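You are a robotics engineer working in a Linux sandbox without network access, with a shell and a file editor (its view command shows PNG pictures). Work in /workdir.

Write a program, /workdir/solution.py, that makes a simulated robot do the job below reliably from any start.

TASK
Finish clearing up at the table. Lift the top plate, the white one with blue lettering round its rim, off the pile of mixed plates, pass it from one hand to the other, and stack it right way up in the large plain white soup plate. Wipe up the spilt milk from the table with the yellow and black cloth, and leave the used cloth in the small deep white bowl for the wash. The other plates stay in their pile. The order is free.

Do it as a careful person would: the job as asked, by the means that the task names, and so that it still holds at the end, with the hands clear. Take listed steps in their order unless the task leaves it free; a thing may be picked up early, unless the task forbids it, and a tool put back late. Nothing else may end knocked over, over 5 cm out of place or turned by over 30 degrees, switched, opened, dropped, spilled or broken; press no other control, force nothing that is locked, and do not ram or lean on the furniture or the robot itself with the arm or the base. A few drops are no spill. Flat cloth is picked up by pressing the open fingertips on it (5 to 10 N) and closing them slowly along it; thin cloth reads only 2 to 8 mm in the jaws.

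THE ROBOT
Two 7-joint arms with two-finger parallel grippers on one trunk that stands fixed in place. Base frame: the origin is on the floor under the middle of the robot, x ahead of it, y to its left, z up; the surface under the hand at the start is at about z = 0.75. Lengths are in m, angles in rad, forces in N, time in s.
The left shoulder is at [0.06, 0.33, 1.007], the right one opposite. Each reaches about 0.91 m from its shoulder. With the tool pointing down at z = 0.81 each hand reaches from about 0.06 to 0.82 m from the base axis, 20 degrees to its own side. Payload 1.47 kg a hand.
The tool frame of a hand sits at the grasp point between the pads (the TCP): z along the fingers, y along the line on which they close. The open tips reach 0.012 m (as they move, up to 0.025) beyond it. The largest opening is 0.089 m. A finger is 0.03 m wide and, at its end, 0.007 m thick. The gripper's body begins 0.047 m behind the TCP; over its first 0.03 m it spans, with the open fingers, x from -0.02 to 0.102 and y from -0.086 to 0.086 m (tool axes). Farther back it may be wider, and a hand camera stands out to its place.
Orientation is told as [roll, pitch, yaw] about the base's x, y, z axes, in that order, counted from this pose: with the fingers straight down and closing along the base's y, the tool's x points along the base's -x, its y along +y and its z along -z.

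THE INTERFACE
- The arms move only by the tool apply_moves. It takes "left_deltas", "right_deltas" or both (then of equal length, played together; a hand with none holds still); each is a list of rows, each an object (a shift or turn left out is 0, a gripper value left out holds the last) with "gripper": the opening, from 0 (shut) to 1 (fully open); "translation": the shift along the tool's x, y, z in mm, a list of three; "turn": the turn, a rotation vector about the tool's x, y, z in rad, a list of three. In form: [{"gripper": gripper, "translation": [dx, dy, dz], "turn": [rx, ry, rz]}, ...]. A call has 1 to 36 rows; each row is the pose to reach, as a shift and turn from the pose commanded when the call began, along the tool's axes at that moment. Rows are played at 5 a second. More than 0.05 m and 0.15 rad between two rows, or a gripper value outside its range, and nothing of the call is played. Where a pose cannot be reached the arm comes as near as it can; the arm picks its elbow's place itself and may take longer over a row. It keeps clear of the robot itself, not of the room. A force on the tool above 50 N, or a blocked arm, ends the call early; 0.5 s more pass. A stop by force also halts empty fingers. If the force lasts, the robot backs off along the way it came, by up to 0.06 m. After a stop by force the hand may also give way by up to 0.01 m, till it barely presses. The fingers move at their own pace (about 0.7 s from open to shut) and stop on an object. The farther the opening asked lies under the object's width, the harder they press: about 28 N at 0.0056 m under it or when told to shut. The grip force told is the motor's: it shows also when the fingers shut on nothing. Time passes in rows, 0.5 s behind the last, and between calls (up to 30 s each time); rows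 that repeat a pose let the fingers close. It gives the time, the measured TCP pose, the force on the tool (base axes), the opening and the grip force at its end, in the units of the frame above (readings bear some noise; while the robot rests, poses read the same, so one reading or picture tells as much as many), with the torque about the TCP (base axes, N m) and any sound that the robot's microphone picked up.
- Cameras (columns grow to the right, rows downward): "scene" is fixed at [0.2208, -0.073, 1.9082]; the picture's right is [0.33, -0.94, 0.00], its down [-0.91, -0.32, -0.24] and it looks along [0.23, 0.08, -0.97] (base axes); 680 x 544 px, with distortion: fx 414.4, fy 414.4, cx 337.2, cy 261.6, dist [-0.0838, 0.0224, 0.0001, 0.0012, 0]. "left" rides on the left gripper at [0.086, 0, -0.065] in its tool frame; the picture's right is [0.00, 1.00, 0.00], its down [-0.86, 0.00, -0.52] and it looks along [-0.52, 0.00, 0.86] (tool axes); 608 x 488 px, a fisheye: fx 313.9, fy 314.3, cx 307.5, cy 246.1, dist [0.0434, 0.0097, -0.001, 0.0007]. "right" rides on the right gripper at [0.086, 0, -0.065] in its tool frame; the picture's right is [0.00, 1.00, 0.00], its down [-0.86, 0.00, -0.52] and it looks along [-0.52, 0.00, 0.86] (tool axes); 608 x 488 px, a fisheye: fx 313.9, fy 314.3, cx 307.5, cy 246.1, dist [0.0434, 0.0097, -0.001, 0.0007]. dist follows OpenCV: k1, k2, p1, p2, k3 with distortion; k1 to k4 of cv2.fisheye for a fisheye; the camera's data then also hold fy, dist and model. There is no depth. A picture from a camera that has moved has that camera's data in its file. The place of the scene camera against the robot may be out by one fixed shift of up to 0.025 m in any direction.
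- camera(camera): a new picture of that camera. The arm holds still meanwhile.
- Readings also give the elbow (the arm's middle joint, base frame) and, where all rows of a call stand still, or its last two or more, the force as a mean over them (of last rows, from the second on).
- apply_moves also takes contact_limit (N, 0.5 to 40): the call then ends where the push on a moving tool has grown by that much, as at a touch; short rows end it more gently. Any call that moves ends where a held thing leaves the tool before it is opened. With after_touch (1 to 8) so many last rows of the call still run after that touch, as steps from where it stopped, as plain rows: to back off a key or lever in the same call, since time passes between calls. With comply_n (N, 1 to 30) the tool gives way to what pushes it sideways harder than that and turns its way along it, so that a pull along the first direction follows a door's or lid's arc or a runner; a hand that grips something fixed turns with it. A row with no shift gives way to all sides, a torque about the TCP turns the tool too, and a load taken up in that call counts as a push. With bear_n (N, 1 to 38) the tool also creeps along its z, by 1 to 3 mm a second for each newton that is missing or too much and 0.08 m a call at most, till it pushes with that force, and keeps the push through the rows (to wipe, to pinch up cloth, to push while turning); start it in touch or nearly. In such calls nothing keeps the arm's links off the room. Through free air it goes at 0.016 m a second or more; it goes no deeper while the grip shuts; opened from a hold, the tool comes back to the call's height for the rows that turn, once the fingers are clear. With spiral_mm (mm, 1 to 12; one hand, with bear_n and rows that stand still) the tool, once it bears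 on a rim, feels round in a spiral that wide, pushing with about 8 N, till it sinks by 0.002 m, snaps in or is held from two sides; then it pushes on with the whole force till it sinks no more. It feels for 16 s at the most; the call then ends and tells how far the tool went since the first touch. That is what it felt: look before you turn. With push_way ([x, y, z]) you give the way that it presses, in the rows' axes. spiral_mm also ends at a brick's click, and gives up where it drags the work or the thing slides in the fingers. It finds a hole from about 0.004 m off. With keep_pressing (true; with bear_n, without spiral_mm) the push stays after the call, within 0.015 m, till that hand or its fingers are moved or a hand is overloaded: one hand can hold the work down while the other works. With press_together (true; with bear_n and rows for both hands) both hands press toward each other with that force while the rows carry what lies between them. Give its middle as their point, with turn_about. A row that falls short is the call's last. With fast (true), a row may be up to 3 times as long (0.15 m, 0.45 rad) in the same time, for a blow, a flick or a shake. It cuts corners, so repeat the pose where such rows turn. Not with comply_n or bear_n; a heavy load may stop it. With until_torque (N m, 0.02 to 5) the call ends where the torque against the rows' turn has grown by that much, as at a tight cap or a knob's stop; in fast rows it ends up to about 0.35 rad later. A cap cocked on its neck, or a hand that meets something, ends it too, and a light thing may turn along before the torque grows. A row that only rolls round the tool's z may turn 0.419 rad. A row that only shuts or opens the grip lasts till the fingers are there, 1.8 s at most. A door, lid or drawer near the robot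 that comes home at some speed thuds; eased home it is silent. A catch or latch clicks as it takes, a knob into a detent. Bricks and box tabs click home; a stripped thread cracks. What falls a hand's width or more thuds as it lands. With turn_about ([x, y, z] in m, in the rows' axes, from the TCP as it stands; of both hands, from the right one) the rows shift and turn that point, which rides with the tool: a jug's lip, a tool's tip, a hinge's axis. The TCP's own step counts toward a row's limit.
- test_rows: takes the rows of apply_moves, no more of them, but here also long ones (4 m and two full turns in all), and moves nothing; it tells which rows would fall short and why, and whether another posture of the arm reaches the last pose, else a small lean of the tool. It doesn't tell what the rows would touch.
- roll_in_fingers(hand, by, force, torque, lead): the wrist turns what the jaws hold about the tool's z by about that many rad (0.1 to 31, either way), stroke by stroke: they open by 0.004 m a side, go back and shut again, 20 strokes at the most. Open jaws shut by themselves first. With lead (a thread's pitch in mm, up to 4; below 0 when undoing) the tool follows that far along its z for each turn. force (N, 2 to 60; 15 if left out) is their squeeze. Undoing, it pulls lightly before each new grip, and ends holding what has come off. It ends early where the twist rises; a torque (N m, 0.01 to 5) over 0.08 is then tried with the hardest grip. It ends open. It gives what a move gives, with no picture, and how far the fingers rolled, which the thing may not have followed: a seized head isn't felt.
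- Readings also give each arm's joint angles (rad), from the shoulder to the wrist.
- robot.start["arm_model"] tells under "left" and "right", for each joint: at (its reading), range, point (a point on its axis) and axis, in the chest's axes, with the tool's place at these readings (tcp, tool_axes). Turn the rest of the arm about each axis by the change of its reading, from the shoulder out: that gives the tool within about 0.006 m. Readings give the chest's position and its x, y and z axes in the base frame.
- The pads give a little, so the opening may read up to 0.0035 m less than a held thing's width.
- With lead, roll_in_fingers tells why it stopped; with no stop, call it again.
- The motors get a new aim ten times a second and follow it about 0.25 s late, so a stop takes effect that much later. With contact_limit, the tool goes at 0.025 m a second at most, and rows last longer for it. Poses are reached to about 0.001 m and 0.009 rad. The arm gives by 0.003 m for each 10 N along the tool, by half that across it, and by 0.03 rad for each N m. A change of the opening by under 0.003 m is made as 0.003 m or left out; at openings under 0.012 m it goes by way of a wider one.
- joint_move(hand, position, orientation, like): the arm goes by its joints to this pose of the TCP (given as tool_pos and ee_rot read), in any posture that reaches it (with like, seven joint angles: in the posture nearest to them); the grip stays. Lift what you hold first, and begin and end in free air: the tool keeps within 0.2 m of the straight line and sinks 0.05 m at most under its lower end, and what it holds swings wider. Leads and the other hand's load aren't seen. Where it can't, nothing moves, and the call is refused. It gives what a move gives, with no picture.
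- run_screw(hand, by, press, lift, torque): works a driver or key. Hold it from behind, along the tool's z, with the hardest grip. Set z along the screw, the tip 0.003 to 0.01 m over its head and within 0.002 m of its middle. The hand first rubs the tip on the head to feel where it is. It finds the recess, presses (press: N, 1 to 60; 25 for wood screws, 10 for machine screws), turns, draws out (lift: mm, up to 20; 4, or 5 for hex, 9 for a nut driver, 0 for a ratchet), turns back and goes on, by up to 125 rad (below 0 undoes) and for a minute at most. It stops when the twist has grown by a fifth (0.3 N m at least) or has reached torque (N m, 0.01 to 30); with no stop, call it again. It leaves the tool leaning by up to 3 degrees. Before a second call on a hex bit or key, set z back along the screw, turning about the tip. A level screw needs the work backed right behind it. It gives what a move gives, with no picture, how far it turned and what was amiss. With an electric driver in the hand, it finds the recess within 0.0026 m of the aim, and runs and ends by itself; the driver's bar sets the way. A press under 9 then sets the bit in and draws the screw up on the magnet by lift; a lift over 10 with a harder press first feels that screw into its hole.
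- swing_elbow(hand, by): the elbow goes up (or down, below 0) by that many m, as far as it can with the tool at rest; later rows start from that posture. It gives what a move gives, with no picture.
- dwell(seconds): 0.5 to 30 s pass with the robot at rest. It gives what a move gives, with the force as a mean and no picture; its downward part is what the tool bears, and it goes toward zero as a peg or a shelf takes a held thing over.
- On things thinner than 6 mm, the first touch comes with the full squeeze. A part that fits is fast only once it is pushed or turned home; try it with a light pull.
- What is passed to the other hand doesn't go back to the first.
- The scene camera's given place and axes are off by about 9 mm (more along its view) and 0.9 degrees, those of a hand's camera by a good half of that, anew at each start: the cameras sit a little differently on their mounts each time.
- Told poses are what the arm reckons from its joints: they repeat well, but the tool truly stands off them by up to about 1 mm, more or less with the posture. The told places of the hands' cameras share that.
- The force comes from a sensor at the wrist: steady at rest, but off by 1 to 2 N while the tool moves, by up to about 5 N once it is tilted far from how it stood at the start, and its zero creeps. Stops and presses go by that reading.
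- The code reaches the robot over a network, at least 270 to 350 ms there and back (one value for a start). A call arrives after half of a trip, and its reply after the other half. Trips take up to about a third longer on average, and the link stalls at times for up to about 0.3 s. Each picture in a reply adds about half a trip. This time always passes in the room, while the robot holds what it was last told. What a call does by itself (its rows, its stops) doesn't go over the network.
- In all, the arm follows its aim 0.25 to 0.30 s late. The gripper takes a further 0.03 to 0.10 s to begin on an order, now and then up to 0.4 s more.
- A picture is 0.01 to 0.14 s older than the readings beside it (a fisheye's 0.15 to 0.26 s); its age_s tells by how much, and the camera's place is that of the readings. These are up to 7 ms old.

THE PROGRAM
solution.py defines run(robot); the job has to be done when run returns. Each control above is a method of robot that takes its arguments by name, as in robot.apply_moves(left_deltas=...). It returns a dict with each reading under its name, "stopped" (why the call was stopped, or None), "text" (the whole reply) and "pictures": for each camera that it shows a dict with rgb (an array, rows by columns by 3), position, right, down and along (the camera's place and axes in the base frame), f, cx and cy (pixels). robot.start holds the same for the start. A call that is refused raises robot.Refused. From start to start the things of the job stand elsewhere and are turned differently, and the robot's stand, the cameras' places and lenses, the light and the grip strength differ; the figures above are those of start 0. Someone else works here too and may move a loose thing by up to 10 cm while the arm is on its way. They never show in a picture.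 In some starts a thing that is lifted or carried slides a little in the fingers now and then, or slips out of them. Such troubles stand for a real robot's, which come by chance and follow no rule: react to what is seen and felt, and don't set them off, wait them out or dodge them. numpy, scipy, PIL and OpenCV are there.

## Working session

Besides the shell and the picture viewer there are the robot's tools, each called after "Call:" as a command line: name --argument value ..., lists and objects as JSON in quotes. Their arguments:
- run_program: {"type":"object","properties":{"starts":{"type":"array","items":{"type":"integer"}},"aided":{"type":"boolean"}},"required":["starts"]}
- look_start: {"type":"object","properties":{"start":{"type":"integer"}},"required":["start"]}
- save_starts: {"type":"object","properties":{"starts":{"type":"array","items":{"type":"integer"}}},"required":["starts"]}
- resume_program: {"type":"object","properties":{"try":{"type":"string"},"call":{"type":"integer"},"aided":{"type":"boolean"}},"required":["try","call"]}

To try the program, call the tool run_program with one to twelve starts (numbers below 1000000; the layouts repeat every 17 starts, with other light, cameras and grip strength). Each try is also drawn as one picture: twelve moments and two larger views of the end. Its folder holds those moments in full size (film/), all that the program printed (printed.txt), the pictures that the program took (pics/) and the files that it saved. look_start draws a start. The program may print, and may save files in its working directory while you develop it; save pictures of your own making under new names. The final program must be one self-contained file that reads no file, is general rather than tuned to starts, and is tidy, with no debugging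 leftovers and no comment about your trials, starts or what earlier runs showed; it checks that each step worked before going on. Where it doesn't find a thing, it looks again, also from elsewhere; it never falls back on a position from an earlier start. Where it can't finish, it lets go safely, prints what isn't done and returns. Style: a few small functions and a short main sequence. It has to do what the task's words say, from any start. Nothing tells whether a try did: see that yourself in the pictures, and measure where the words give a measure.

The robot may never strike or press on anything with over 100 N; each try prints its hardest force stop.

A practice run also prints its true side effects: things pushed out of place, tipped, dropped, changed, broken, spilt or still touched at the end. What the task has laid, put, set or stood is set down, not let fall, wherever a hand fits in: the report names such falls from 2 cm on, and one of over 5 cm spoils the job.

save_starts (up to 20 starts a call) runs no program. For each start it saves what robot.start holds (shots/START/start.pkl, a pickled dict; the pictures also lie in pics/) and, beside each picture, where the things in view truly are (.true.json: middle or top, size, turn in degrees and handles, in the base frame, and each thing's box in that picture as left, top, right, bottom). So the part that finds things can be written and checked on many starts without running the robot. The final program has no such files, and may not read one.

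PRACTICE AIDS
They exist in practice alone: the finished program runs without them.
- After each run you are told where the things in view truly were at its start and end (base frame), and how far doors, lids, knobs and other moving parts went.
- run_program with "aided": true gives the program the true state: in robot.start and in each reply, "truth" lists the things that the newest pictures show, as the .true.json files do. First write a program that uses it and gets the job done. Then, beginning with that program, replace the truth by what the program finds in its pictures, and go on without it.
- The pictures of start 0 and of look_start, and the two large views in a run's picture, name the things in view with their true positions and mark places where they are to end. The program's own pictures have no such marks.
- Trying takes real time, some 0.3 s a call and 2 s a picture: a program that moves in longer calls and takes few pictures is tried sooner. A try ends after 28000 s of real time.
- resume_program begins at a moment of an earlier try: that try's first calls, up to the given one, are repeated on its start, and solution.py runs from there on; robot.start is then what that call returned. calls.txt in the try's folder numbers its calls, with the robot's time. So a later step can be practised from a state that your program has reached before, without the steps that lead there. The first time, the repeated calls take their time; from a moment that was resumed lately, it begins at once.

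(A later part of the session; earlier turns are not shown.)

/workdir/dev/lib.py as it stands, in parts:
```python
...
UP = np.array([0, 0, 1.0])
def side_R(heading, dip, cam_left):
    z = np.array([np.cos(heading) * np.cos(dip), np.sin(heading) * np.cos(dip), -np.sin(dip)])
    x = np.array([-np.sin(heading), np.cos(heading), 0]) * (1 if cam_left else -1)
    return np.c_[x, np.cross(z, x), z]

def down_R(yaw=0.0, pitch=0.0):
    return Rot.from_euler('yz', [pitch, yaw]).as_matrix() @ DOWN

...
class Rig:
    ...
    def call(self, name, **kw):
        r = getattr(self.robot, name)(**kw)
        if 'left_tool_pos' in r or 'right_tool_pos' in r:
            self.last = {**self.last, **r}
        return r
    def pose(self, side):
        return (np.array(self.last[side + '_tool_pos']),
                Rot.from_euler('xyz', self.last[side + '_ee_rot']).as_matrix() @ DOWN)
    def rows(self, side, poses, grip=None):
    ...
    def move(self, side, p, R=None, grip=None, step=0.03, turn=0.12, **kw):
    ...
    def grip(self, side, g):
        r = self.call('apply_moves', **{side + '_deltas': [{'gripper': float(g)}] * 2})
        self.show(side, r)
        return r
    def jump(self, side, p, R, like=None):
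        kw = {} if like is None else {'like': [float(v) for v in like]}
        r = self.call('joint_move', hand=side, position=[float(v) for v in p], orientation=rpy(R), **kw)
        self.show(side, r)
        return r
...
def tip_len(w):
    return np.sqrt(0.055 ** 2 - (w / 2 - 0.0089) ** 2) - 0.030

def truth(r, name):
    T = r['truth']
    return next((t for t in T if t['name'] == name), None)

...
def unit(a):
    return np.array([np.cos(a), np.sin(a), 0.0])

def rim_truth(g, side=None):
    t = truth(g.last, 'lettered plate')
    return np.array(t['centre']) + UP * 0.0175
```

View /workdir/dev/a.png

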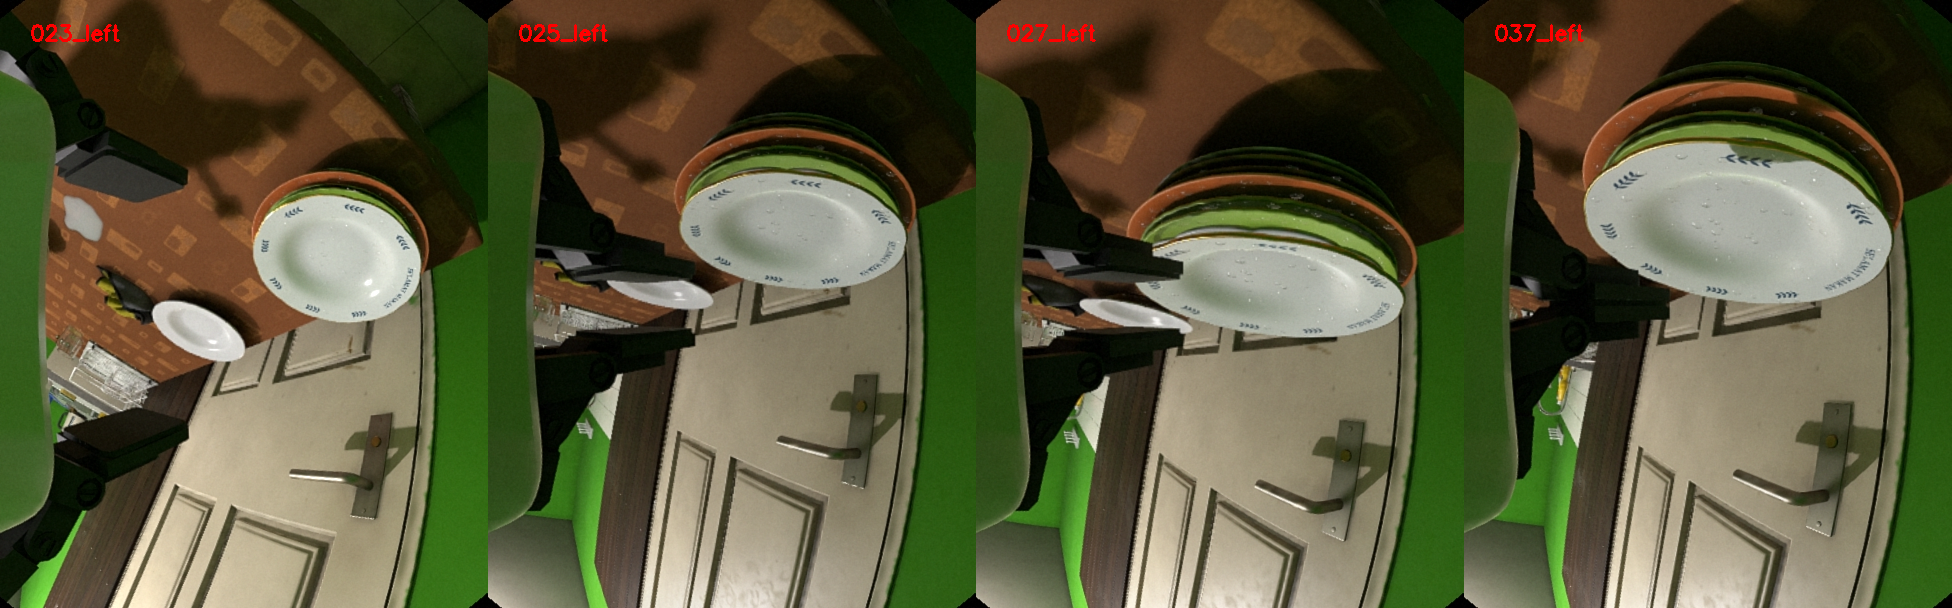

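```bash
cd /workdir; cat > dev/e6.py <<'EOF'

def state(g, side='left'):
    a = truth(g.last, 'lettered plate')
    f = truth(g.last, 'flowered plate')
    p, R = g.pose(side)
    tip = p + R[:, 2] * tip_len(g.last[side + '_grip_width'])
    return np.linalg.norm(tip[:2] - a['centre'][:2]), np.array(a['centre']), a['tilt'], (np.array(f['centre']) if f else np.zeros(3))

def attempt(g, off, var):
    c = rim_truth(g)
    h = np.arctan2(c[1] - 0.33, c[0] - 0.06) + off
    dip = 0.5 if var == 'dip' else 0.32
    R = side_R(h, dip, True)
    d = unit(h)
    w = 0.020
    def at(r, z, R=R):
        return c - d * r + UP * z - R[:, 2] * tip_len(w) + R[:, 1] * w / 2
    g.move('left', at(0.118, 0.02), R, grip=w / 0.0887)
    g.move('left', at(0.108, -0.009), R)
    g.move('left', at(0.094, -0.009), R, step=0.0012, contact_limit=3)
    s0 = state(g)
    r0 = -(g.pose('left')[0] - at(0, 0)) @ d + 0.0007
    z1, z2 = {'low': (0.015, 0.011), 'high': (0.030, 0.022)}.get(var, (0.018, 0.014))
    g.move('left', at(r0, z1), R, step=0.004)
    s1 = state(g)
    if var == 'fast':
        g.move('left', at(0.072, z2), R, step=0.03)
    elif var == 'walk':
        poses = []
        for k in range(1, 17):
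            Rk = Rot.from_rotvec(UP * 0.09 * np.cos(k * np.pi / 2) * (k < 16)).as_matrix() @ R @ Rot.from_rotvec([0, 0, 0.09 * np.sin(k * np.pi / 2)]).as_matrix()
            poses.append((at(r0 + (0.072 - r0) * k / 16, z1 + (z2 - z1) * k / 16, Rk), Rk))
        g.call('apply_moves', left_deltas=g.rows('left', poses))
    else:
        g.move('left', at(0.072, z2), R, step=0.002)
    s2 = state(g)
    g.move('left', at(0.098, 0.018), R, step=0.004)
    g.move('left', at(0.099, -0.009), R, step=0.004)
    s3 = state(g)
    g.move('left', at(0.118, -0.005), R, step=0.005)
    s4 = state(g)
    print(f"{off:4.1f} {var:5s} r0 {r0:.4f} r {s0[0]:.4f} {s1[0]:.4f} >{s2[0]:.4f}< tilt {s1[2]} {s2[2]} push {(s2[1]-c)@d:.3f} back {s3[0]:.4f} end {np.round((s4[1]-c)[:2]*1000)} {s4[2]}")
    g.move('left', at(0.118, 0.02), R)

def run(robot):
    g = Rig(robot)
    g.show = lambda *a: None
    g.move('right', [0.42, -0.42, 1.12], down_R())
    c = rim_truth(g)
    h = np.arctan2(c[1] - 0.33, c[0] - 0.06) - 0.4
    g.jump('left', c - unit(h) * 0.19 + UP * 0.2, side_R(h, 0.7, True), [-0.5, 0.3, 0.1, 2.0, 2.3, 0.7, -1.2])
    g.move('left', c - unit(h) * 0.16 + UP * 0.08, side_R(h, 0.32, True))
    g.call('camera', camera='left')
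    for off in (-0.4, -0.6, -0.2):
        for var in ('base', 'low', 'high', 'fast', 'walk', 'dip'):
            attempt(g, off, var)
EOF
cat dev/lib.py dev/e6.py > solution.py
```

```text
(no output)
```

Call:
run_program --starts '[5,11,2]' --aided true

```text
start 5: the program ran to its end; ended at 340 s after 166 calls; force stops 0; side effects: none; picture: runs/008_start5/film.png
truly, at the start (base frame, m): lettered plate middle [0.832, 0.237, 0.821], turned -90.0 degrees; large soup plate middle [0.84, -0.19, 0.769], turned 160.0 degrees; microfibre cloth middle [0.665, -0.287, 0.768], its own corners [[0.556, -0.254, 0.755], [0.665, -0.29, 0.753], [0.713, -0.327, 0.753], [0.667, -0.29, 0.791]], 31% lying open; cereal bowl middle [0.374, -0.306, 0.784], turned -44.0 degrees
truly, at the end (base frame, m): lettered plate middle [0.84, 0.236, 0.821], turned -83.0 degrees; large soup plate middle [0.84, -0.19, 0.769], turned 160.0 degrees; microfibre cloth middle [0.665, -0.287, 0.768], its own corners [[0.556, -0.254, 0.755], [0.665, -0.29, 0.753], [0.713, -0.327, 0.753], [0.667, -0.29, 0.791]], 31% lying open; cereal bowl middle [0.374, -0.306, 0.784], turned -44.0 degrees; flowered plate middle [0.839, 0.236, 0.813], turned -84.0 degrees; ribbed plate middle [0.838, 0.236, 0.806], turned -119.0 degrees; ribbed plate middle [0.837, 0.236, 0.8], turned -51.0 degrees; plastic plate middle [0.836, 0.237, 0.794], turned -90.0 degrees; glazed plate middle [0.835, 0.237, 0.784], turned -15.0 degrees; glazed plate middle [0.833, 0.237, 0.775], turned -70.0 degrees; small soup plate middle [0.832, 0.237, 0.766], turned -90.0 degrees; door handle middle [1.068, 0.131, 1.03], turned to -0.0 degrees (shut 0.0, open 40.0)
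truly, parts that move: door handle turns from 0 (shut) to 40 (open) degrees: -0 at the start, -0 to -0 on the way, -0 at the end
-0.4 base  r0 0.0955 r 0.0925 0.0898 >0.0783< tilt 7 9 push 0.009 back 0.0918 end [-3.  3.] 1
-0.4 low   r0 0.0941 r 0.0902 0.0912 >0.0797< tilt 7 8 push 0.011 back 0.0893 end [-5.  4.] 4
-0.4 high  r0 0.0953 r 0.0915 0.0897 >0.0932< tilt 12 9 push 0.024 back 0.1139 end [16. -9.] 2
-0.4 fast  r0 0.1013 r 0.0975 0.0923 >0.0637< tilt 0 0 push -0.006 back 0.0900 end [-7.  2.] 0
-0.4 walk  r0 0.0969 r 0.0931 0.0902 >0.0792< tilt 7 7 push 0.010 back 0.0904 end [-4.  3.] 2
-0.4 dip   r0 0.0942 r 0.0887 0.0897 >0.0815< tilt 8 9 push 0.014 back 0.0930 end [0. 2.] 3
-0.6 base  r0 0.0949 r 0.0911 0.0912 >0.0842< tilt 8 8 push 0.015 back 0.0980 end [ 2. -2.] 2
-0.6 low   r0 0.0955 r 0.0916 0.0907 >0.0804< tilt 7 8 push 0.011 back 0.0927 end [-2.  1.] 2
-0.6 high  r0 0.0946 r 0.0908 0.0899 >0.0866< tilt 12 10 push 0.018 back 0.1018 end [ 5. -5.] 0
-0.6 fast  r0 0.0956 r 0.0924 0.0907 >0.0844< tilt 7 5 push 0.015 back 0.0901 end [-2.  5.] 2
-0.6 walk  r0 0.0946 r 0.0908 0.0904 >0.0836< tilt 8 7 push 0.015 back 0.0994 end [ 2. -4.] 0
-0.6 dip   r0 0.0952 r 0.0898 0.0891 >0.0766< tilt 8 9 push 0.009 back 0.0909 end [-2.  3.] 1
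-0.2 base  r0 0.0944 r 0.0906 0.0906 >0.0808< tilt 8 9 push 0.011 back 0.0969 end [ 2. -3.] 0
-0.2 low   r0 0.0964 r 0.0926 0.0902 >0.0777< tilt 6 7 push 0.008 back 0.0906 end [-5.  2.] 2
-0.2 high  r0 0.0943 r 0.0904 0.0909 >0.0745< tilt 11 0 push 0.006 back 0.1016 end [ 6. -2.] 0
-0.2 fast  r0 0.0970 r 0.0941 0.0929 >0.0873< tilt 7 6 push 0.016 back 0.1002 end [ 4. -1.] 0
-0.2 walk  r0 0.0955 r 0.0916 0.0919 >0.0679< tilt 7 0 push 0.000 back 0.0944 end [-2.  0.] 0
-0.2 dip   r0 0.0951 r 0.0897 0.0898 >0.0776< tilt 8 9 push 0.010 back 0.0972 end [3. 0.] 0

start 11: the program ran to its end; ended at 343 s after 166 calls; force stops 0; side effects: none; picture: runs/008_start11/film.png
truly, at the start (base frame, m): lettered plate middle [0.832, 0.237, 0.821], turned -90.0 degrees; large soup plate middle [0.84, -0.19, 0.769], turned 160.0 degrees; microfibre cloth middle [0.665, -0.287, 0.768], its own corners [[0.556, -0.254, 0.755], [0.665, -0.29, 0.753], [0.713, -0.327, 0.753], [0.667, -0.29, 0.791]], 31% lying open; cereal bowl middle [0.31, -0.465, 0.784], turned -173.0 degrees; hanging loop middle [0.704, -0.355, 0.753]
truly, at the end (base frame, m): lettered plate middle [0.826, 0.238, 0.824], turned -89.0 degrees; large soup plate middle [0.84, -0.19, 0.769], turned 160.0 degrees; microfibre cloth middle [0.665, -0.287, 0.768], its own corners [[0.556, -0.254, 0.755], [0.665, -0.29, 0.753], [0.713, -0.327, 0.753], [0.667, -0.29, 0.791]], 31% lying open; cereal bowl middle [0.31, -0.465, 0.784], turned -173.0 degrees; flowered plate middle [0.837, 0.235, 0.813], turned -80.0 degrees; ribbed plate middle [0.836, 0.234, 0.806], turned -116.0 degrees; ribbed plate middle [0.835, 0.235, 0.8], turned -51.0 degrees; plastic plate middle [0.834, 0.236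, 0.794], turned -90.0 degrees; glazed plate middle [0.833, 0.236, 0.784], turned -15.0 degrees; glazed plate middle [0.832, 0.238, 0.775], turned -70.0 degrees; small soup plate middle [0.832, 0.237, 0.766], turned -90.0 degrees; door handle middle [1.068, 0.131, 1.03], turned to -0.0 degrees (shut 0.0, open 40.0)
truly, parts that move: door handle turns from 0 (shut) to 40 (open) degrees: -0 at the start, -0 to -0 on the way, -0 at the end
-0.4 base  r0 0.0960 r 0.0931 0.0912 >0.0778< tilt 7 9 push 0.008 back 0.0862 end [-7.  7.] 4
-0.4 low   r0 0.0951 r 0.0913 0.0896 >0.0852< tilt 8 8 push 0.017 back 0.0950 end [0. 1.] 4
-0.4 high  r0 0.0943 r 0.0904 0.0876 >0.0892< tilt 13 10 push 0.020 back 0.1056 end [ 7. -7.] 0
-0.4 fast  r0 0.0950 r 0.0912 0.0889 >0.0869< tilt 7 5 push 0.017 back 0.0901 end [-5.  4.] 3
-0.4 walk  r0 0.0947 r 0.0909 0.0906 >0.0781< tilt 8 0 push 0.009 back 0.1057 end [ 8. -5.] 0
-0.4 dip   r0 0.0958 r 0.0903 0.0885 >0.0760< tilt 8 9 push 0.008 back 0.0868 end [-5.  5.] 2
-0.6 base  r0 0.0950 r 0.0912 0.0906 >0.0825< tilt 8 8 push 0.014 back 0.0912 end [-3.  3.] 4
-0.6 low   r0 0.0950 r 0.0911 0.0904 >0.0849< tilt 8 7 push 0.016 back 0.0932 end [-2.  1.] 5
-0.6 high  r0 0.0949 r 0.0911 0.0879 >0.0904< tilt 13 10 push 0.021 back 0.1073 end [ 9. -9.] 0
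-0.6 fast  r0 0.0953 r 0.0915 0.0903 >0.0876< tilt 7 6 push 0.017 back 0.0908 end [-4.  2.] 3
-0.6 walk  r0 0.0945 r 0.0907 0.0890 >0.0860< tilt 8 7 push 0.017 back 0.0960 end [1. 0.] 3
-0.6 dip   r0 0.0944 r 0.0889 0.0881 >0.0824< tilt 8 8 push 0.015 back 0.0916 end [-2.  1.] 4
-0.2 base  r0 0.0943 r 0.0905 0.0898 >0.0855< tilt 9 9 push 0.017 back 0.0928 end [-3.  0.] 4
-0.2 low   r0 0.0949 r 0.0910 0.0901 >0.0864< tilt 8 8 push 0.018 back 0.0942 end [-2. -1.] 5
-0.2 high  r0 0.0954 r 0.0915 0.0887 >0.0917< tilt 13 10 push 0.023 back 0.1112 end [15. -5.] 1
-0.2 fast  r0 0.0963 r 0.0925 0.0903 >0.0864< tilt 7 5 push 0.017 back 0.0917 end [-4.  2.] 0
-0.2 walk  r0 0.0942 r 0.0903 0.0896 >0.0812< tilt 8 7 push 0.012 back 0.0904 end [-5.  1.] 2
-0.2 dip   r0 0.0953 r 0.0899 0.0890 >0.0826< tilt 8 9 push 0.015 back 0.0896 end [-4.  1.] 4

start 2: the program ran to its end; ended at 345 s after 166 calls; force stops 0; side effects: none; picture: runs/008_start2/film.png
truly, at the start (base frame, m): lettered plate middle [0.832, 0.287, 0.821], turned -90.0 degrees; large soup plate middle [0.84, -0.14, 0.769], turned 160.0 degrees; microfibre cloth middle [0.665, -0.237, 0.768], its own corners [[0.556, -0.204, 0.755], [0.665, -0.24, 0.753], [0.713, -0.277, 0.753], [0.667, -0.24, 0.791]], 31% lying open; cereal bowl middle [0.326, -0.264, 0.784], turned -130.0 degrees; hanging loop middle [0.704, -0.305, 0.753]
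truly, at the end (base frame, m): lettered plate middle [0.83, 0.285, 0.823], turned -82.0 degrees; large soup plate middle [0.84, -0.14, 0.769], turned 160.0 degrees; microfibre cloth middle [0.665, -0.237, 0.768], its own corners [[0.556, -0.204, 0.755], [0.665, -0.24, 0.753], [0.713, -0.277, 0.753], [0.667, -0.24, 0.791]], 31% lying open; cereal bowl middle [0.326, -0.264, 0.784], turned -130.0 degrees; flowered plate middle [0.839, 0.285, 0.813], turned -83.0 degrees; ribbed plate middle [0.838, 0.285, 0.806], turned -119.0 degrees; ribbed plate middle [0.837, 0.285, 0.8], turned -52.0 degrees; plastic plate middle [0.835, 0.286, 0.794], turned -90.0 degrees; glazed plate middle [0.835, 0.286, 0.784], turned -15.0 degrees; glazed plate middle [0.833, 0.287, 0.775], turned -70.0 degrees; small soup plate middle [0.832, 0.287, 0.766], turned -90.0 degrees; door handle middle [1.068, 0.181, 1.03], turned to -0.0 degrees (shut 0.0, open 40.0)
truly, parts that move: door handle turns from 0 (shut) to 40 (open) degrees: -0 at the start, -0 to -0 on the way, -0 at the end
-0.4 base  r0 0.0956 r 0.0927 0.0903 >0.0793< tilt 8 8 push 0.009 back 0.0922 end [-3.  2.] 1
-0.4 low   r0 0.0941 r 0.0903 0.0897 >0.0812< tilt 7 8 push 0.012 back 0.0899 end [-5.  3.] 4
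-0.4 high  r0 0.0948 r 0.0909 0.0881 >0.0899< tilt 13 10 push 0.021 back 0.1068 end [10. -5.] 0
-0.4 fast  r0 0.0966 r 0.0928 0.0905 >0.0864< tilt 7 5 push 0.017 back 0.0921 end [-2.  5.] 2
-0.4 walk  r0 0.0950 r 0.0912 0.0906 >0.0820< tilt 8 9 push 0.014 back 0.0989 end [ 1. -5.] 0
-0.4 dip   r0 0.0954 r 0.0899 0.0895 >0.0769< tilt 8 9 push 0.010 back 0.0900 end [-2.  3.] 1
-0.6 base  r0 0.0942 r 0.0904 0.0901 >0.0809< tilt 8 9 push 0.012 back 0.0998 end [ 3. -3.] 0
-0.6 low   r0 0.0954 r 0.0916 0.0905 >0.0830< tilt 7 8 push 0.012 back 0.1007 end [ 3. -3.] 0
-0.6 high  r0 0.0947 r 0.0908 0.0899 >0.0821< tilt 11 11 push 0.013 back 0.0956 end [0. 1.] 0
-0.6 fast  r0 0.0950 r 0.0911 0.0904 >0.0876< tilt 8 6 push 0.017 back 0.0962 end [0. 0.] 0
-0.6 walk  r0 0.0945 r 0.0906 0.0908 >0.0811< tilt 8 7 push 0.011 back 0.0913 end [-3.  3.] 2
-0.6 dip   r0 0.0946 r 0.0891 0.0892 >0.0836< tilt 9 8 push 0.016 back 0.0904 end [-3.  2.] 3
-0.2 base  r0 0.0956 r 0.0917 0.0912 >0.0853< tilt 9 9 push 0.016 back 0.0960 end [ 0. -3.] 3
-0.2 low   r0 0.0943 r 0.0905 0.0891 >0.0842< tilt 8 8 push 0.015 back 0.0933 end [-3. -2.] 4
-0.2 high  r0 0.0951 r 0.0913 0.0891 >0.0830< tilt 13 13 push 0.013 back 0.1063 end [10. -1.] 0
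-0.2 fast  r0 0.0951 r 0.0922 0.0908 >0.0813< tilt 8 7 push 0.012 back 0.0889 end [-7.  0.] 3
-0.2 walk  r0 0.0953 r 0.0914 0.0902 >0.0829< tilt 9 10 push 0.015 back 0.1041 end [ 8. -1.] 1
-0.2 dip   r0 0.0962 r 0.0907 0.0903 >0.0769< tilt 8 9 push 0.009 back 0.0844 end [-9.  2.] 3
```

```bash
cd /workdir; cat > dev/e7.py <<'EOF'

def state(g, c, d, side='left'):
    a = truth(g.last, 'lettered plate')
    f = truth(g.last, 'flowered plate')
    p, R = g.pose(side)
    w = g.last[side + '_grip_width']
    tip = p + R[:, 2] * tip_len(w) - R[:, 1] * w / 2
    fs = f"f{(np.array(f['centre']) - c) @ d * 1000:.0f}/{f['tilt']}" if f else ''
    return f"[r{np.linalg.norm(tip[:2] - a['centre'][:2]) * 1000:.0f} s{(np.array(a['centre']) - c) @ d * 1000:.0f} z{(a['centre'][2] - 0.821) * 1000:.0f} t{a['tilt']} {fs}]"

def attempt(g, off, X, zl):
    c = rim_truth(g)
    c[2] = 0.8385
    h = np.arctan2(c[1] - 0.33, c[0] - 0.06) + off
    R = side_R(h, 0.32, True)
    d = unit(h)
    w = 0.020
    def at(r, z, R=R):
        return c - d * r + UP * z - R[:, 2] * tip_len(w) + R[:, 1] * w / 2
    out = []
    S = lambda tag: out.append(tag + state(g, c, d))
    g.move('left', at(0.118, 0.02), R, grip=w / 0.0887)
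    g.move('left', at(0.108, -0.009), R)
    g.move('left', at(0.094, -0.009), R, step=0.0012, contact_limit=3)
    r0 = -(g.pose('left')[0] - at(0, 0)) @ d
    g.move('left', at(r0, zl), R, step=0.004)
    g.grip('left', 0)
    S('shut')
    g.move('left', at(r0 + X, zl), R, step=0.003)
    S('pull')
    g.move('left', at(r0 + X, -0.009), R, grip=w / 0.0887, step=0.002)
    S('open')
    g.move('left', at(r0 + 0.001, -0.009), R, step=0.0015, contact_limit=3)
    S('in')
    r1 = -(g.pose('left')[0] - at(0, 0)) @ d
    g.move('left', at(r1, 0.018), R, step=0.004)
    g.grip('left', 0)
    g.move('left', at(r1, 0.045), R, step=0.005)
    S('lift')
    p, _ = g.pose('left')
    a = rim_truth(g)
    g.move('left', p + np.r_[(c - a)[:2], 0], R, step=0.005)
    p, _ = g.pose('left')
    g.move('left', p - UP * 0.028, R, step=0.004)
    g.grip('left', w / 0.0887)
    g.move('left', at(0.112, 0.008), R, step=0.003)
    g.move('left', at(0.118, 0.02), R)
    S('end')
    print(off, X, zl, ' '.join(out))

def run(robot):
    g = Rig(robot)
    g.show = lambda *a: None
    g.move('right', [0.42, -0.42, 1.12], down_R())
    c = rim_truth(g)
    h = np.arctan2(c[1] - 0.33, c[0] - 0.06) - 0.4
    g.jump('left', c - unit(h) * 0.19 + UP * 0.2, side_R(h, 0.7, True), [-0.5, 0.3, 0.1, 2.0, 2.3, 0.7, -1.2])
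    g.move('left', c - unit(h) * 0.16 + UP * 0.08, side_R(h, 0.32, True))
    g.call('camera', camera='left')
    for zl in (0.0, -0.005):
        for X in (0.012, 0.016, 0.020, 0.026):
            attempt(g, -0.4, X, zl)
EOF
cat dev/lib.py dev/e7.py > solution.py
```

```text
(no output)
```

Call:
run_program --starts '[5,13]' --aided true

```text
start 5: the program ran to its end; ended at 258 s after 132 calls; force stops 0; side effects: none; picture: runs/009_start5/film.png
truly, at the start (base frame, m): lettered plate middle [0.832, 0.237, 0.821], turned -90.0 degrees; large soup plate middle [0.84, -0.19, 0.769], turned 160.0 degrees; microfibre cloth middle [0.665, -0.287, 0.768], its own corners [[0.556, -0.254, 0.755], [0.665, -0.29, 0.753], [0.713, -0.327, 0.753], [0.667, -0.29, 0.791]], 31% lying open; cereal bowl middle [0.374, -0.306, 0.784], turned -44.0 degrees
truly, at the end (base frame, m): lettered plate middle [0.824, 0.241, 0.821], turned -84.0 degrees; large soup plate middle [0.84, -0.19, 0.769], turned 160.0 degrees; microfibre cloth middle [0.665, -0.287, 0.768], its own corners [[0.556, -0.254, 0.755], [0.665, -0.29, 0.753], [0.713, -0.327, 0.753], [0.667, -0.29, 0.791]], 31% lying open; cereal bowl middle [0.374, -0.306, 0.784], turned -44.0 degrees; flowered plate middle [0.825, 0.241, 0.813], turned -78.0 degrees; ribbed plate middle [0.826, 0.241, 0.806], turned -114.0 degrees; ribbed plate middle [0.826, 0.24, 0.8], turned -50.0 degrees; plastic plate middle [0.827, 0.24, 0.794], turned -91.0 degrees; glazed plate middle [0.828, 0.239, 0.784], turned -16.0 degrees; glazed plate middle [0.83, 0.238, 0.775], turned -70.0 degrees; small soup plate middle [0.832, 0.237, 0.766], turned -90.0 degrees; door handle middle [1.068, 0.131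, 1.03], turned to -0.0 degrees (shut 0.0, open 40.0)
truly, parts that move: door handle turns from 0 (shut) to 40 (open) degrees: -0 at the start, -0 to -0 on the way, -0 at the end
-0.4 0.012 0.0 shut[r94 s2 z6 t4 f-0/0] pull[r94 s-11 z4 t5 f-0/0] open[r95 s-11 z3 t4 f-0/0] in[r85 s-11 z3 t4 f-0/0] lift[r86 s-8 z59 t1 f-0/0] end[r107 s-12 z3 t4 f-0/0]
-0.4 0.016 0.0 shut[r94 s2 z4 t5 f11/0] pull[r94 s-12 z8 t3 f5/0] open[r117 s5 z0 t0 f5/0] in[r100 s5 z0 t0 f5/0] lift[r97 s5 z0 t0 f5/0] end[r123 s5 z0 t0 f5/0]
-0.4 0.02 0.0 shut[r95 s2 z4 t4 f1/2] pull[r94 s-16 z6 t5 f0/0] open[r116 s0 z0 t0 f1/0] in[r94 s0 z0 t0 f1/0] lift[r88 s-5 z28 t18 f1/0] end[r108 s-11 z3 t4 f1/0]
-0.4 0.026 0.0 shut[r93 s1 z4 t5 f12/0] pull[r95 s-22 z17 t1 f7/6] open[r102 s-19 z18 t4 f8/6] in[r109 s14 z1 t1 f12/0] lift[r107 s14 z1 t1 f12/0] end[r132 s14 z1 t1 f12/0]
-0.4 0.012 -0.005 shut[r95 s4 z3 t3 f1/0] pull[r94 s-10 z3 t3 f0/0] open[r101 s-7 z2 t2 f0/0] in[r89 s-7 z2 t2 f0/0] lift[r88 s-5 z44 t10 f0/0] end[r106 s-13 z4 t5 f0/0]
-0.4 0.016 -0.005 shut[r103 s12 z0 t0 f13/0] pull[r120 s12 z0 t0 f13/0] open[r122 s12 z0 t0 f13/0] in[r106 s12 z0 t0 f13/0] lift[r104 s12 z0 t0 f13/0] end[r131 s12 z0 t0 f13/0]
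-0.4 0.02 -0.005 shut[r93 s2 z4 t3 f1/0] pull[r94 s-17 z6 t2 f-3/2] open[r102 s-14 z3 t4 f-2/0] in[r82 s-14 z3 t4 f-2/0] lift[r86 s-9 z62 t0 f-1/0] end[r104 s-14 z3 t4 f-1/0]
-0.4 0.026 -0.005 shut[r92 s1 z3 t3 f11/1] pull[r94 s-21 z15 t3 f5/8] open[r133 s10 z0 t0 f10/0] in[r104 s10 z0 t0 f10/0] lift[r102 s10 z0 t0 f10/0] end[r128 s10 z0 t0 f10/0]

start 13: the program ran to its end; ended at 255 s after 132 calls; force stops 0; side effects: none; picture: runs/009_start13/film.png
truly, at the start (base frame, m): lettered plate middle [0.882, 0.287, 0.821], turned -90.0 degrees; large soup plate middle [0.89, -0.14, 0.769], turned 160.0 degrees; microfibre cloth middle [0.715, -0.237, 0.768], its own corners [[0.606, -0.204, 0.755], [0.715, -0.24, 0.753], [0.763, -0.277, 0.753], [0.717, -0.24, 0.791]], 31% lying open; cereal bowl middle [0.5, -0.333, 0.784], turned -151.0 degrees; hanging loop middle [0.754, -0.305, 0.753]
truly, at the end (base frame, m): lettered plate middle [0.878, 0.287, 0.822], turned -98.0 degrees; large soup plate middle [0.89, -0.14, 0.769], turned 160.0 degrees; microfibre cloth middle [0.715, -0.237, 0.768], its own corners [[0.606, -0.204, 0.755], [0.715, -0.24, 0.753], [0.763, -0.277, 0.753], [0.717, -0.24, 0.791]], 31% lying open; cereal bowl middle [0.5, -0.333, 0.784], turned -151.0 degrees; flowered plate middle [0.875, 0.289, 0.814], turned -80.0 degrees; ribbed plate middle [0.877, 0.289, 0.806], turned -117.0 degrees; ribbed plate middle [0.877, 0.289, 0.8], turned -50.0 degrees; plastic plate middle [0.878, 0.289, 0.794], turned -91.0 degrees; glazed plate middle [0.879, 0.289, 0.784], turned -16.0 degrees; glazed plate middle [0.881, 0.288, 0.775], turned -70.0 degrees; small soup plate middle [0.882, 0.287, 0.766], turned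 -90.0 degrees; door handle middle [1.118, 0.181, 1.03], turned to -0.0 degrees (shut 0.0, open 40.0)
truly, parts that move: door handle turns from 0 (shut) to 40 (open) degrees: -0 at the start, -0 to -0 on the way, -0 at the end
-0.4 0.012 0.0 shut[r94 s2 z5 t4 f0/0] pull[r94 s-10 z4 t5 f0/0] open[r97 s-10 z3 t4 f0/0] in[r85 s-10 z3 t4 f0/0] lift[r85 s-9 z49 t7 f0/0] end[r104 s-14 z4 t5 f0/0]
-0.4 0.016 0.0 shut[r106 s14 z0 t0 f15/0] pull[r122 s14 z0 t0 f15/0] open[r124 s14 z0 t0 f15/0] in[r110 s14 z0 t0 f15/0] lift[r108 s14 z0 t0 f15/0] end[r132 s14 z0 t0 f15/0]
-0.4 0.02 0.0 shut[r93 s1 z6 t4 f1/0] pull[r92 s-19 z5 t5 f-4/0] open[r110 s-4 z0 t0 f-4/0] in[r94 s-1 z0 t0 f-0/0] lift[r86 s-7 z28 t18 f-0/0] end[r104 s-14 z4 t5 f-0/0]
-0.4 0.026 0.0 shut[r94 s2 z4 t5 f13/0] pull[r96 s-20 z13 t1 f5/6] open[r132 s9 z0 t0 f8/0] in[r104 s9 z0 t0 f8/0] lift[r101 s9 z0 t0 f8/0] end[r127 s9 z0 t0 f8/0]
-0.4 0.012 -0.005 shut[r95 s2 z3 t2 f1/0] pull[r95 s-9 z3 t4 f0/0] open[r99 s-9 z3 t3 f0/0] in[r87 s-9 z3 t3 f0/0] lift[r85 s-9 z43 t10 f1/0] end[r105 s-13 z4 t5 f1/0]
-0.4 0.016 -0.005 shut[r96 s4 z3 t3 f13/1] pull[r97 s-10 z9 t1 f8/6] open[r123 s11 z0 t0 f11/0] in[r107 s11 z0 t0 f11/0] lift[r105 s11 z0 t0 f11/0] end[r130 s11 z0 t0 f11/0]
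-0.4 0.02 -0.005 shut[r93 s1 z3 t3 f1/0] pull[r94 s-17 z7 t2 f-0/1] open[r115 s-1 z0 t0 f-0/0] in[r94 s-1 z0 t0 f-0/0] lift[r86 s-7 z28 t18 f-0/0] end[r122 s3 z0 t0 f4/0]
-0.4 0.026 -0.005 shut[r95 s1 z2 t3 f1/0] pull[r95 s-21 z6 t2 f-11/1] open[r117 s-7 z1 t2 f-9/2] in[r90 s-7 z2 t2 f-8/2] lift[r87 s-8 z28 t19 f-7/2] end[r118 s0 z1 t1 f-3/0]
```

```bash
cd /workdir; cat > dev/e8.py <<'EOF'

def state(g, c, d, side='left'):
    a = truth(g.last, 'lettered plate')
    f = truth(g.last, 'flowered plate')
    p, R = g.pose(side)
    w = g.last[side + '_grip_width']
    tip = p + R[:, 2] * tip_len(w) - R[:, 1] * w / 2
    fs = f"f{(np.array(f['centre']) - c) @ d * 1000:.0f}/{f['tilt']}" if f else ''
    return f"[r{np.linalg.norm(tip[:2] - a['centre'][:2]) * 1000:.0f} s{(np.array(a['centre']) - c) @ d * 1000:.0f} z{(a['centre'][2] - 0.821) * 1000:.0f} t{a['tilt']} {fs}]"

def attempt(g, off, P, lim, z1):
    f = truth(g.last, 'flowered plate') or truth(g.last, 'lettered plate')
    c = np.array(f['centre'])
    c[2] = 0.8385
    h = np.arctan2(c[1] - 0.33, c[0] - 0.06) + off
    R = side_R(h, 0.32, True)
    d = unit(h)
    w = 0.020
    def at(r, z, R=R):
        return c - d * r + UP * z - R[:, 2] * tip_len(w) + R[:, 1] * w / 2
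    out = []
    S = lambda tag: out.append(tag + state(g, c, d))
    g.move('left', at(0.128, 0.02), R, grip=w / 0.0887)
    g.move('left', at(0.122, -0.009), R)
    g.move('left', at(0.104, -0.009), R, step=0.005)
    g.move('left', at(0.086, -0.009), R, step=0.001, contact_limit=lim)
    r0 = -(g.pose('left')[0] - at(0, 0)) @ d + 0.0007
    S(f'{r0*1000:.1f}')
    g.move('left', at(r0, z1), R, step=0.004)
    g.move('left', at(r0 - P, 0.013), R, step=0.0015)
    S('push')
    g.grip('left', 0)
    g.move('left', at(r0 - P, 0.06), R, step=0.005)
    S('lift')
    p, _ = g.pose('left')
    a = rim_truth(g)
    g.move('left', p + np.r_[(c - a)[:2], 0], R, step=0.005)
    p, _ = g.pose('left')
    g.move('left', p - UP * 0.052, R, step=0.004)
    g.move('left', p - UP * 0.044, R, step=0.002, grip=w / 0.0887)
    g.move('left', at(0.098, 0.012), R, step=0.003)
    g.move('left', at(0.099, -0.009), R, step=0.003)
    g.move('left', at(0.128, -0.007), R, step=0.005)
    S('end')
    print(P, lim, z1, ' '.join(out))

def run(robot):
    g = Rig(robot)
    g.show = lambda *a: None
    g.move('right', [0.42, -0.42, 1.12], down_R())
    c = rim_truth(g)
    h = np.arctan2(c[1] - 0.33, c[0] - 0.06) - 0.4
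    g.jump('left', c - unit(h) * 0.19 + UP * 0.2, side_R(h, 0.7, True), [-0.5, 0.3, 0.1, 2.0, 2.3, 0.7, -1.2])
    g.move('left', c - unit(h) * 0.16 + UP * 0.08, side_R(h, 0.32, True))
    g.call('camera', camera='left')
    attempt(g, -0.4, 0.026, 2.5, 0.018)
    for lim in (2, 3):
        for P in (0.022, 0.026, 0.030):
            attempt(g, -0.4, P, lim, 0.020)
EOF
cat dev/lib.py dev/e8.py > solution.py
```

```text
(no output)
```

Call:
run_program --starts '[5,13,2]' --aided true

```text
start 5: the program ran to its end; ended at 232 s after 102 calls; force stops 0; side effects: none; picture: runs/010_start5/film.png
truly, at the start (base frame, m): lettered plate middle [0.832, 0.237, 0.821], turned -90.0 degrees; large soup plate middle [0.84, -0.19, 0.769], turned 160.0 degrees; microfibre cloth middle [0.665, -0.287, 0.768], its own corners [[0.556, -0.254, 0.755], [0.665, -0.29, 0.753], [0.713, -0.327, 0.753], [0.667, -0.29, 0.791]], 31% lying open; cereal bowl middle [0.374, -0.306, 0.784], turned -44.0 degrees
truly, at the end (base frame, m): lettered plate middle [0.831, 0.238, 0.823], turned -95.0 degrees; large soup plate middle [0.84, -0.19, 0.769], turned 160.0 degrees; microfibre cloth middle [0.665, -0.287, 0.768], its own corners [[0.556, -0.254, 0.755], [0.665, -0.29, 0.753], [0.713, -0.327, 0.753], [0.667, -0.29, 0.791]], 31% lying open; cereal bowl middle [0.374, -0.306, 0.784], turned -44.0 degrees; flowered plate middle [0.836, 0.235, 0.813], turned -78.0 degrees; ribbed plate middle [0.835, 0.236, 0.806], turned -116.0 degrees; ribbed plate middle [0.835, 0.236, 0.8], turned -51.0 degrees; plastic plate middle [0.834, 0.237, 0.794], turned -90.0 degrees; glazed plate middle [0.833, 0.237, 0.784], turned -15.0 degrees; glazed plate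 middle [0.831, 0.238, 0.775], turned -70.0 degrees; small soup plate middle [0.832, 0.237, 0.766], turned -90.0 degrees; door handle middle [1.068, 0.131, 1.03], turned to -0.0 degrees (shut 0.0, open 40.0)
truly, parts that move: door handle turns from 0 (shut) to 40 (open) degrees: -0 at the start, -0 to -0 on the way, -0 at the end
0.026 2.5 0.018 97.4[r98 s1 z0 t0 f1/0] push[r73 s0 z0 t0 f1/0] lift[r69 s0 z0 t0 f1/0] end[r128 s-0 z0 t0 f1/0]
0.022 2 0.02 97.4[r97 s0 z0 t0 f0/0] push[r99 s22 z10 t3 f4/6] lift[r74 s1 z0 t0 f2/0] end[r130 s2 z0 t0 f2/0]
0.026 2 0.02 96.3[r95 s-0 z0 t0 f0/0] push[r81 s10 z11 t8 f1/2] lift[r84 s16 z77 t0 f1/0] end[r124 s-5 z1 t2 f0/0]
0.03 2 0.02 96.8[r92 s-4 z1 t2 f1/0] push[r78 s10 z11 t9 f2/3] lift[r81 s16 z78 t1 f1/0] end[r120 s-8 z3 t3 f1/0]
0.022 3 0.02 97.6[r88 s-9 z3 t3 f0/0] push[r81 s4 z8 t10 f4/6] lift[r85 s11 z78 t1 f2/0] end[r122 s-6 z2 t2 f0/0]
0.026 3 0.02 93.7[r88 s-5 z2 t2 f1/0] push[r78 s10 z11 t9 f3/3] lift[r82 s16 z78 t1 f2/0] end[r121 s-7 z2 t3 f2/0]
0.03 3 0.02 94.9[r86 s-8 z2 t3 f0/0] push[r75 s11 z12 t9 f1/3] lift[r78 s15 z79 t0 f0/0] end[r121 s-7 z2 t2 f-1/0]

start 13: the program ran to its end; ended at 240 s after 102 calls; force stops 0; side effects: none; picture: runs/010_start13/film.png
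truly, at the start (base frame, m): lettered plate middle [0.882, 0.287, 0.821], turned -90.0 degrees; large soup plate middle [0.89, -0.14, 0.769], turned 160.0 degrees; microfibre cloth middle [0.715, -0.237, 0.768], its own corners [[0.606, -0.204, 0.755], [0.715, -0.24, 0.753], [0.763, -0.277, 0.753], [0.717, -0.24, 0.791]], 31% lying open; cereal bowl middle [0.5, -0.333, 0.784], turned -151.0 degrees; hanging loop middle [0.754, -0.305, 0.753]
truly, at the end (base frame, m): lettered plate middle [0.873, 0.293, 0.825], turned -88.0 degrees; large soup plate middle [0.89, -0.14, 0.769], turned 160.0 degrees; microfibre cloth middle [0.715, -0.237, 0.768], its own corners [[0.606, -0.204, 0.755], [0.715, -0.24, 0.753], [0.763, -0.277, 0.753], [0.717, -0.24, 0.791]], 31% lying open; cereal bowl middle [0.5, -0.333, 0.784], turned -151.0 degrees; flowered plate middle [0.884, 0.286, 0.813], turned -80.0 degrees; ribbed plate middle [0.884, 0.287, 0.806], turned -116.0 degrees; ribbed plate middle [0.883, 0.287, 0.8], turned -51.0 degrees; plastic plate middle [0.882, 0.288, 0.794], turned -90.0 degrees; glazed plate middle [0.881, 0.288, 0.784], turned -15.0 degrees; glazed plate middle [0.881, 0.288, 0.775], turned -70.0 degrees; small soup plate middle [0.882, 0.287, 0.766], turned -90.0 degrees; door handle middle [1.118, 0.181, 1.03], turned to -0.0 degrees (shut 0.0, open 40.0)
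truly, parts that move: door handle turns from 0 (shut) to 40 (open) degrees: -0 at the start, -0 to -0 on the way, -0 at the end
0.026 2.5 0.018 94.3[r96 s2 z0 t0 f2/0] push[r79 s11 z11 t9 f3/4] lift[r81 s15 z78 t0 f2/0] end[r116 s-12 z4 t5 f1/0]
0.022 2 0.02 94.5[r94 s0 z0 t0 f1/0] push[r83 s9 z9 t8 f2/4] lift[r85 s14 z77 t0 f1/0] end[r119 s-9 z3 t4 f1/0]
0.026 2 0.02 97.7[r87 s-10 z3 t4 f0/0] push[r81 s8 z10 t8 f1/3] lift[r84 s14 z76 t0 f0/0] end[r116 s-13 z3 t4 f0/0]
0.03 2 0.02 94.3[r95 s1 z0 t0 f1/0] push[r76 s11 z11 t9 f2/4] lift[r79 s16 z80 t1 f1/0] end[r116 s-12 z3 t5 f1/0]
0.022 3 0.02 95.0[r94 s0 z0 t0 f0/0] push[r83 s9 z10 t8 f1/3] lift[r86 s14 z69 t4 f-1/0] end[r119 s-9 z2 t3 f-1/0]
0.026 3 0.02 93.4[r87 s-5 z2 t2 f2/0] push[r79 s11 z10 t9 f4/4] lift[r81 s16 z78 t1 f2/0] end[r117 s-12 z4 t5 f1/0]
0.03 3 0.02 94.5[r94 s0 z0 t0 f1/0] push[r76 s12 z13 t8 f1/1] lift[r83 s21 z78 t0 f1/0] end[r116 s-13 z4 t5 f0/0]

start 2: the program ran to its end; ended at 239 s after 102 calls; force stops 0; side effects: none; picture: runs/010_start2/film.png
truly, at the start (base frame, m): lettered plate middle [0.832, 0.287, 0.821], turned -90.0 degrees; large soup plate middle [0.84, -0.14, 0.769], turned 160.0 degrees; microfibre cloth middle [0.665, -0.237, 0.768], its own corners [[0.556, -0.204, 0.755], [0.665, -0.24, 0.753], [0.713, -0.277, 0.753], [0.667, -0.24, 0.791]], 31% lying open; cereal bowl middle [0.326, -0.264, 0.784], turned -130.0 degrees; hanging loop middle [0.704, -0.305, 0.753]
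truly, at the end (base frame, m): lettered plate middle [0.824, 0.293, 0.824], turned -86.0 degrees; large soup plate middle [0.84, -0.14, 0.769], turned 160.0 degrees; microfibre cloth middle [0.665, -0.237, 0.768], its own corners [[0.556, -0.204, 0.755], [0.665, -0.24, 0.753], [0.713, -0.277, 0.753], [0.667, -0.24, 0.791]], 31% lying open; cereal bowl middle [0.326, -0.264, 0.784], turned -130.0 degrees; flowered plate middle [0.834, 0.286, 0.813], turned -79.0 degrees; ribbed plate middle [0.833, 0.287, 0.806], turned -116.0 degrees; ribbed plate middle [0.832, 0.287, 0.8], turned -51.0 degrees; plastic plate middle [0.831, 0.288, 0.794], turned -90.0 degrees; glazed plate middle [0.831, 0.288, 0.784], turned -15.0 degrees; glazed plate middle [0.831, 0.288, 0.775], turned -70.0 degrees; small soup plate middle [0.832, 0.287, 0.766], turned -90.0 degrees; door handle middle [1.068, 0.181, 1.03], turned to -0.0 degrees (shut 0.0, open 40.0)
truly, parts that move: door handle turns from 0 (shut) to 40 (open) degrees: -0 at the start, -0 to -0 on the way, -0 at the end
0.026 2.5 0.018 95.3[r96 s1 z0 t0 f1/0] push[r80 s10 z11 t8 f2/3] lift[r82 s15 z78 t0 f1/0] end[r121 s-7 z2 t2 f-0/0]
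0.022 2 0.02 94.9[r87 s-7 z2 t2 f1/0] push[r82 s10 z10 t9 f2/4] lift[r85 s13 z77 t1 f1/0] end[r122 s-7 z2 t3 f1/0]
0.026 2 0.02 95.4[r87 s-8 z2 t3 f1/0] push[r79 s10 z11 t9 f1/3] lift[r88 s20 z76 t1 f1/0] end[r123 s-6 z2 t2 f0/0]
0.03 2 0.02 95.4[r90 s-5 z2 t2 f1/0] push[r77 s11 z13 t8 f1/1] lift[r79 s15 z80 t0 f1/0] end[r118 s-11 z3 t4 f1/0]
0.022 3 0.02 95.8[r84 s-11 z3 t4 f0/0] push[r82 s9 z10 t9 f1/4] lift[r85 s13 z77 t1 f0/0] end[r120 s-8 z2 t3 f0/0]
0.026 3 0.02 95.5[r88 s-7 z2 t3 f1/0] push[r79 s9 z11 t9 f2/3] lift[r83 s15 z77 t1 f1/0] end[r118 s-10 z3 t4 f0/0]
0.03 3 0.02 95.1[r85 s-9 z3 t4 f1/0] push[r77 s11 z13 t9 f2/2] lift[r80 s16 z80 t1 f1/0] end[r117 s-11 z3 t4 f1/0]
```

```bash
cd /workdir; cat > dev/e9.py <<'EOF'

def state(g, c, d, side='left'):
    a = truth(g.last, 'lettered plate')
    f = truth(g.last, 'flowered plate')
    p, R = g.pose(side)
    w = g.last[side + '_grip_width']
    tip = p + R[:, 2] * tip_len(w) - R[:, 1] * w / 2
    fs = f"f{(np.array(f['centre']) - c) @ d * 1000:.0f}/{f['tilt']}" if f else ''
    return f"[r{np.linalg.norm(tip[:2] - a['centre'][:2]) * 1000:.0f} s{(np.array(a['centre']) - c) @ d * 1000:.0f} t{a['tilt']} {fs}]"

def attempt(g, off, zh, P=0.028):
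    f = truth(g.last, 'flowered plate') or truth(g.last, 'lettered plate')
    c = np.array(f['centre'])
    c[2] = 0.8385
    h = np.arctan2(c[1] - 0.33, c[0] - 0.06) + off
    R = side_R(h, 0.32, True)
    d = unit(h)
    w = 0.020
    def at(r, z, R=R):
        return c - d * r + UP * z - R[:, 2] * tip_len(w) + R[:, 1] * w / 2
    def path(pts, step):
        poses = []
        for a, b in zip(pts, pts[1:]):
            n = int(np.ceil(np.hypot(b[0] - a[0], b[1] - a[1]) / step))
            poses += [(at(a[0] + (b[0] - a[0]) * k / n, a[1] + (b[1] - a[1]) * k / n), R) for k in range(1, n + 1)]
        g.call('apply_moves', left_deltas=g.rows('left', poses))
    out = []
    S = lambda tag: out.append(tag + state(g, c, d))
    g.move('left', at(0.128, 0.0), R, grip=w / 0.0887)
    g.move('left', at(0.106, zh), R, step=0.01)
    g.move('left', at(0.086, zh), R, step=0.001, contact_limit=3)
    r0 = -(g.pose('left')[0] - at(0, 0)) @ d
    S(f'{r0*1000:.1f}')
    path([(r0, zh), (r0, zh + 0.011), (r0 - 0.005, zh + 0.027)], 0.003)
    S('up')
    g.move('left', at(r0 - P, zh + 0.022), R, step=0.0015)
    S('push')
    g.grip('left', 0)
    g.move('left', at(r0 - P, 0.06), R, step=0.008)
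    S('lift')
    if g.last['left_grip_width'] > 0.002:
        p, _ = g.pose('left')
        a = rim_truth(g)
        g.move('left', p + np.r_[(c - a)[:2], 0], R, step=0.005)
        p, _ = g.pose('left')
        g.move('left', p - UP * 0.052, R, step=0.006)
        g.move('left', p - UP * 0.044, R, step=0.002, grip=w / 0.0887)
        g.move('left', at(0.098, 0.012), R, step=0.004)
        g.move('left', at(0.099, -0.009), R, step=0.004)
        g.move('left', at(0.128, -0.007), R, step=0.006)
        g.move('left', at(0.125, 0.008), R)
        g.move('left', at(0.1035, 0.004), R, step=0.003)
    g.move('left', at(0.128, g.pose('left')[0][2] - at(0, 0)[2]), R)
    print(off, zh, ' '.join(out))

def run(robot):
    g = Rig(robot)
    g.show = lambda *a: None
    g.move('right', [0.42, -0.42, 1.12], down_R())
    c = rim_truth(g)
    h = np.arctan2(c[1] - 0.33, c[0] - 0.06) - 0.4
    g.jump('left', c - unit(h) * 0.19 + UP * 0.2, side_R(h, 0.7, True), [-0.5, 0.3, 0.1, 2.0, 2.3, 0.7, -1.2])
    g.move('left', c - unit(h) * 0.16 + UP * 0.08, side_R(h, 0.32, True))
    g.call('camera', camera='left')
    for off in (-0.4, -0.2, -0.6):
        for zh in (-0.009, -0.006, -0.012, -0.004):
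            attempt(g, off, zh)
EOF
cat dev/lib.py dev/e9.py > solution.py
```

```text
(no output)
```

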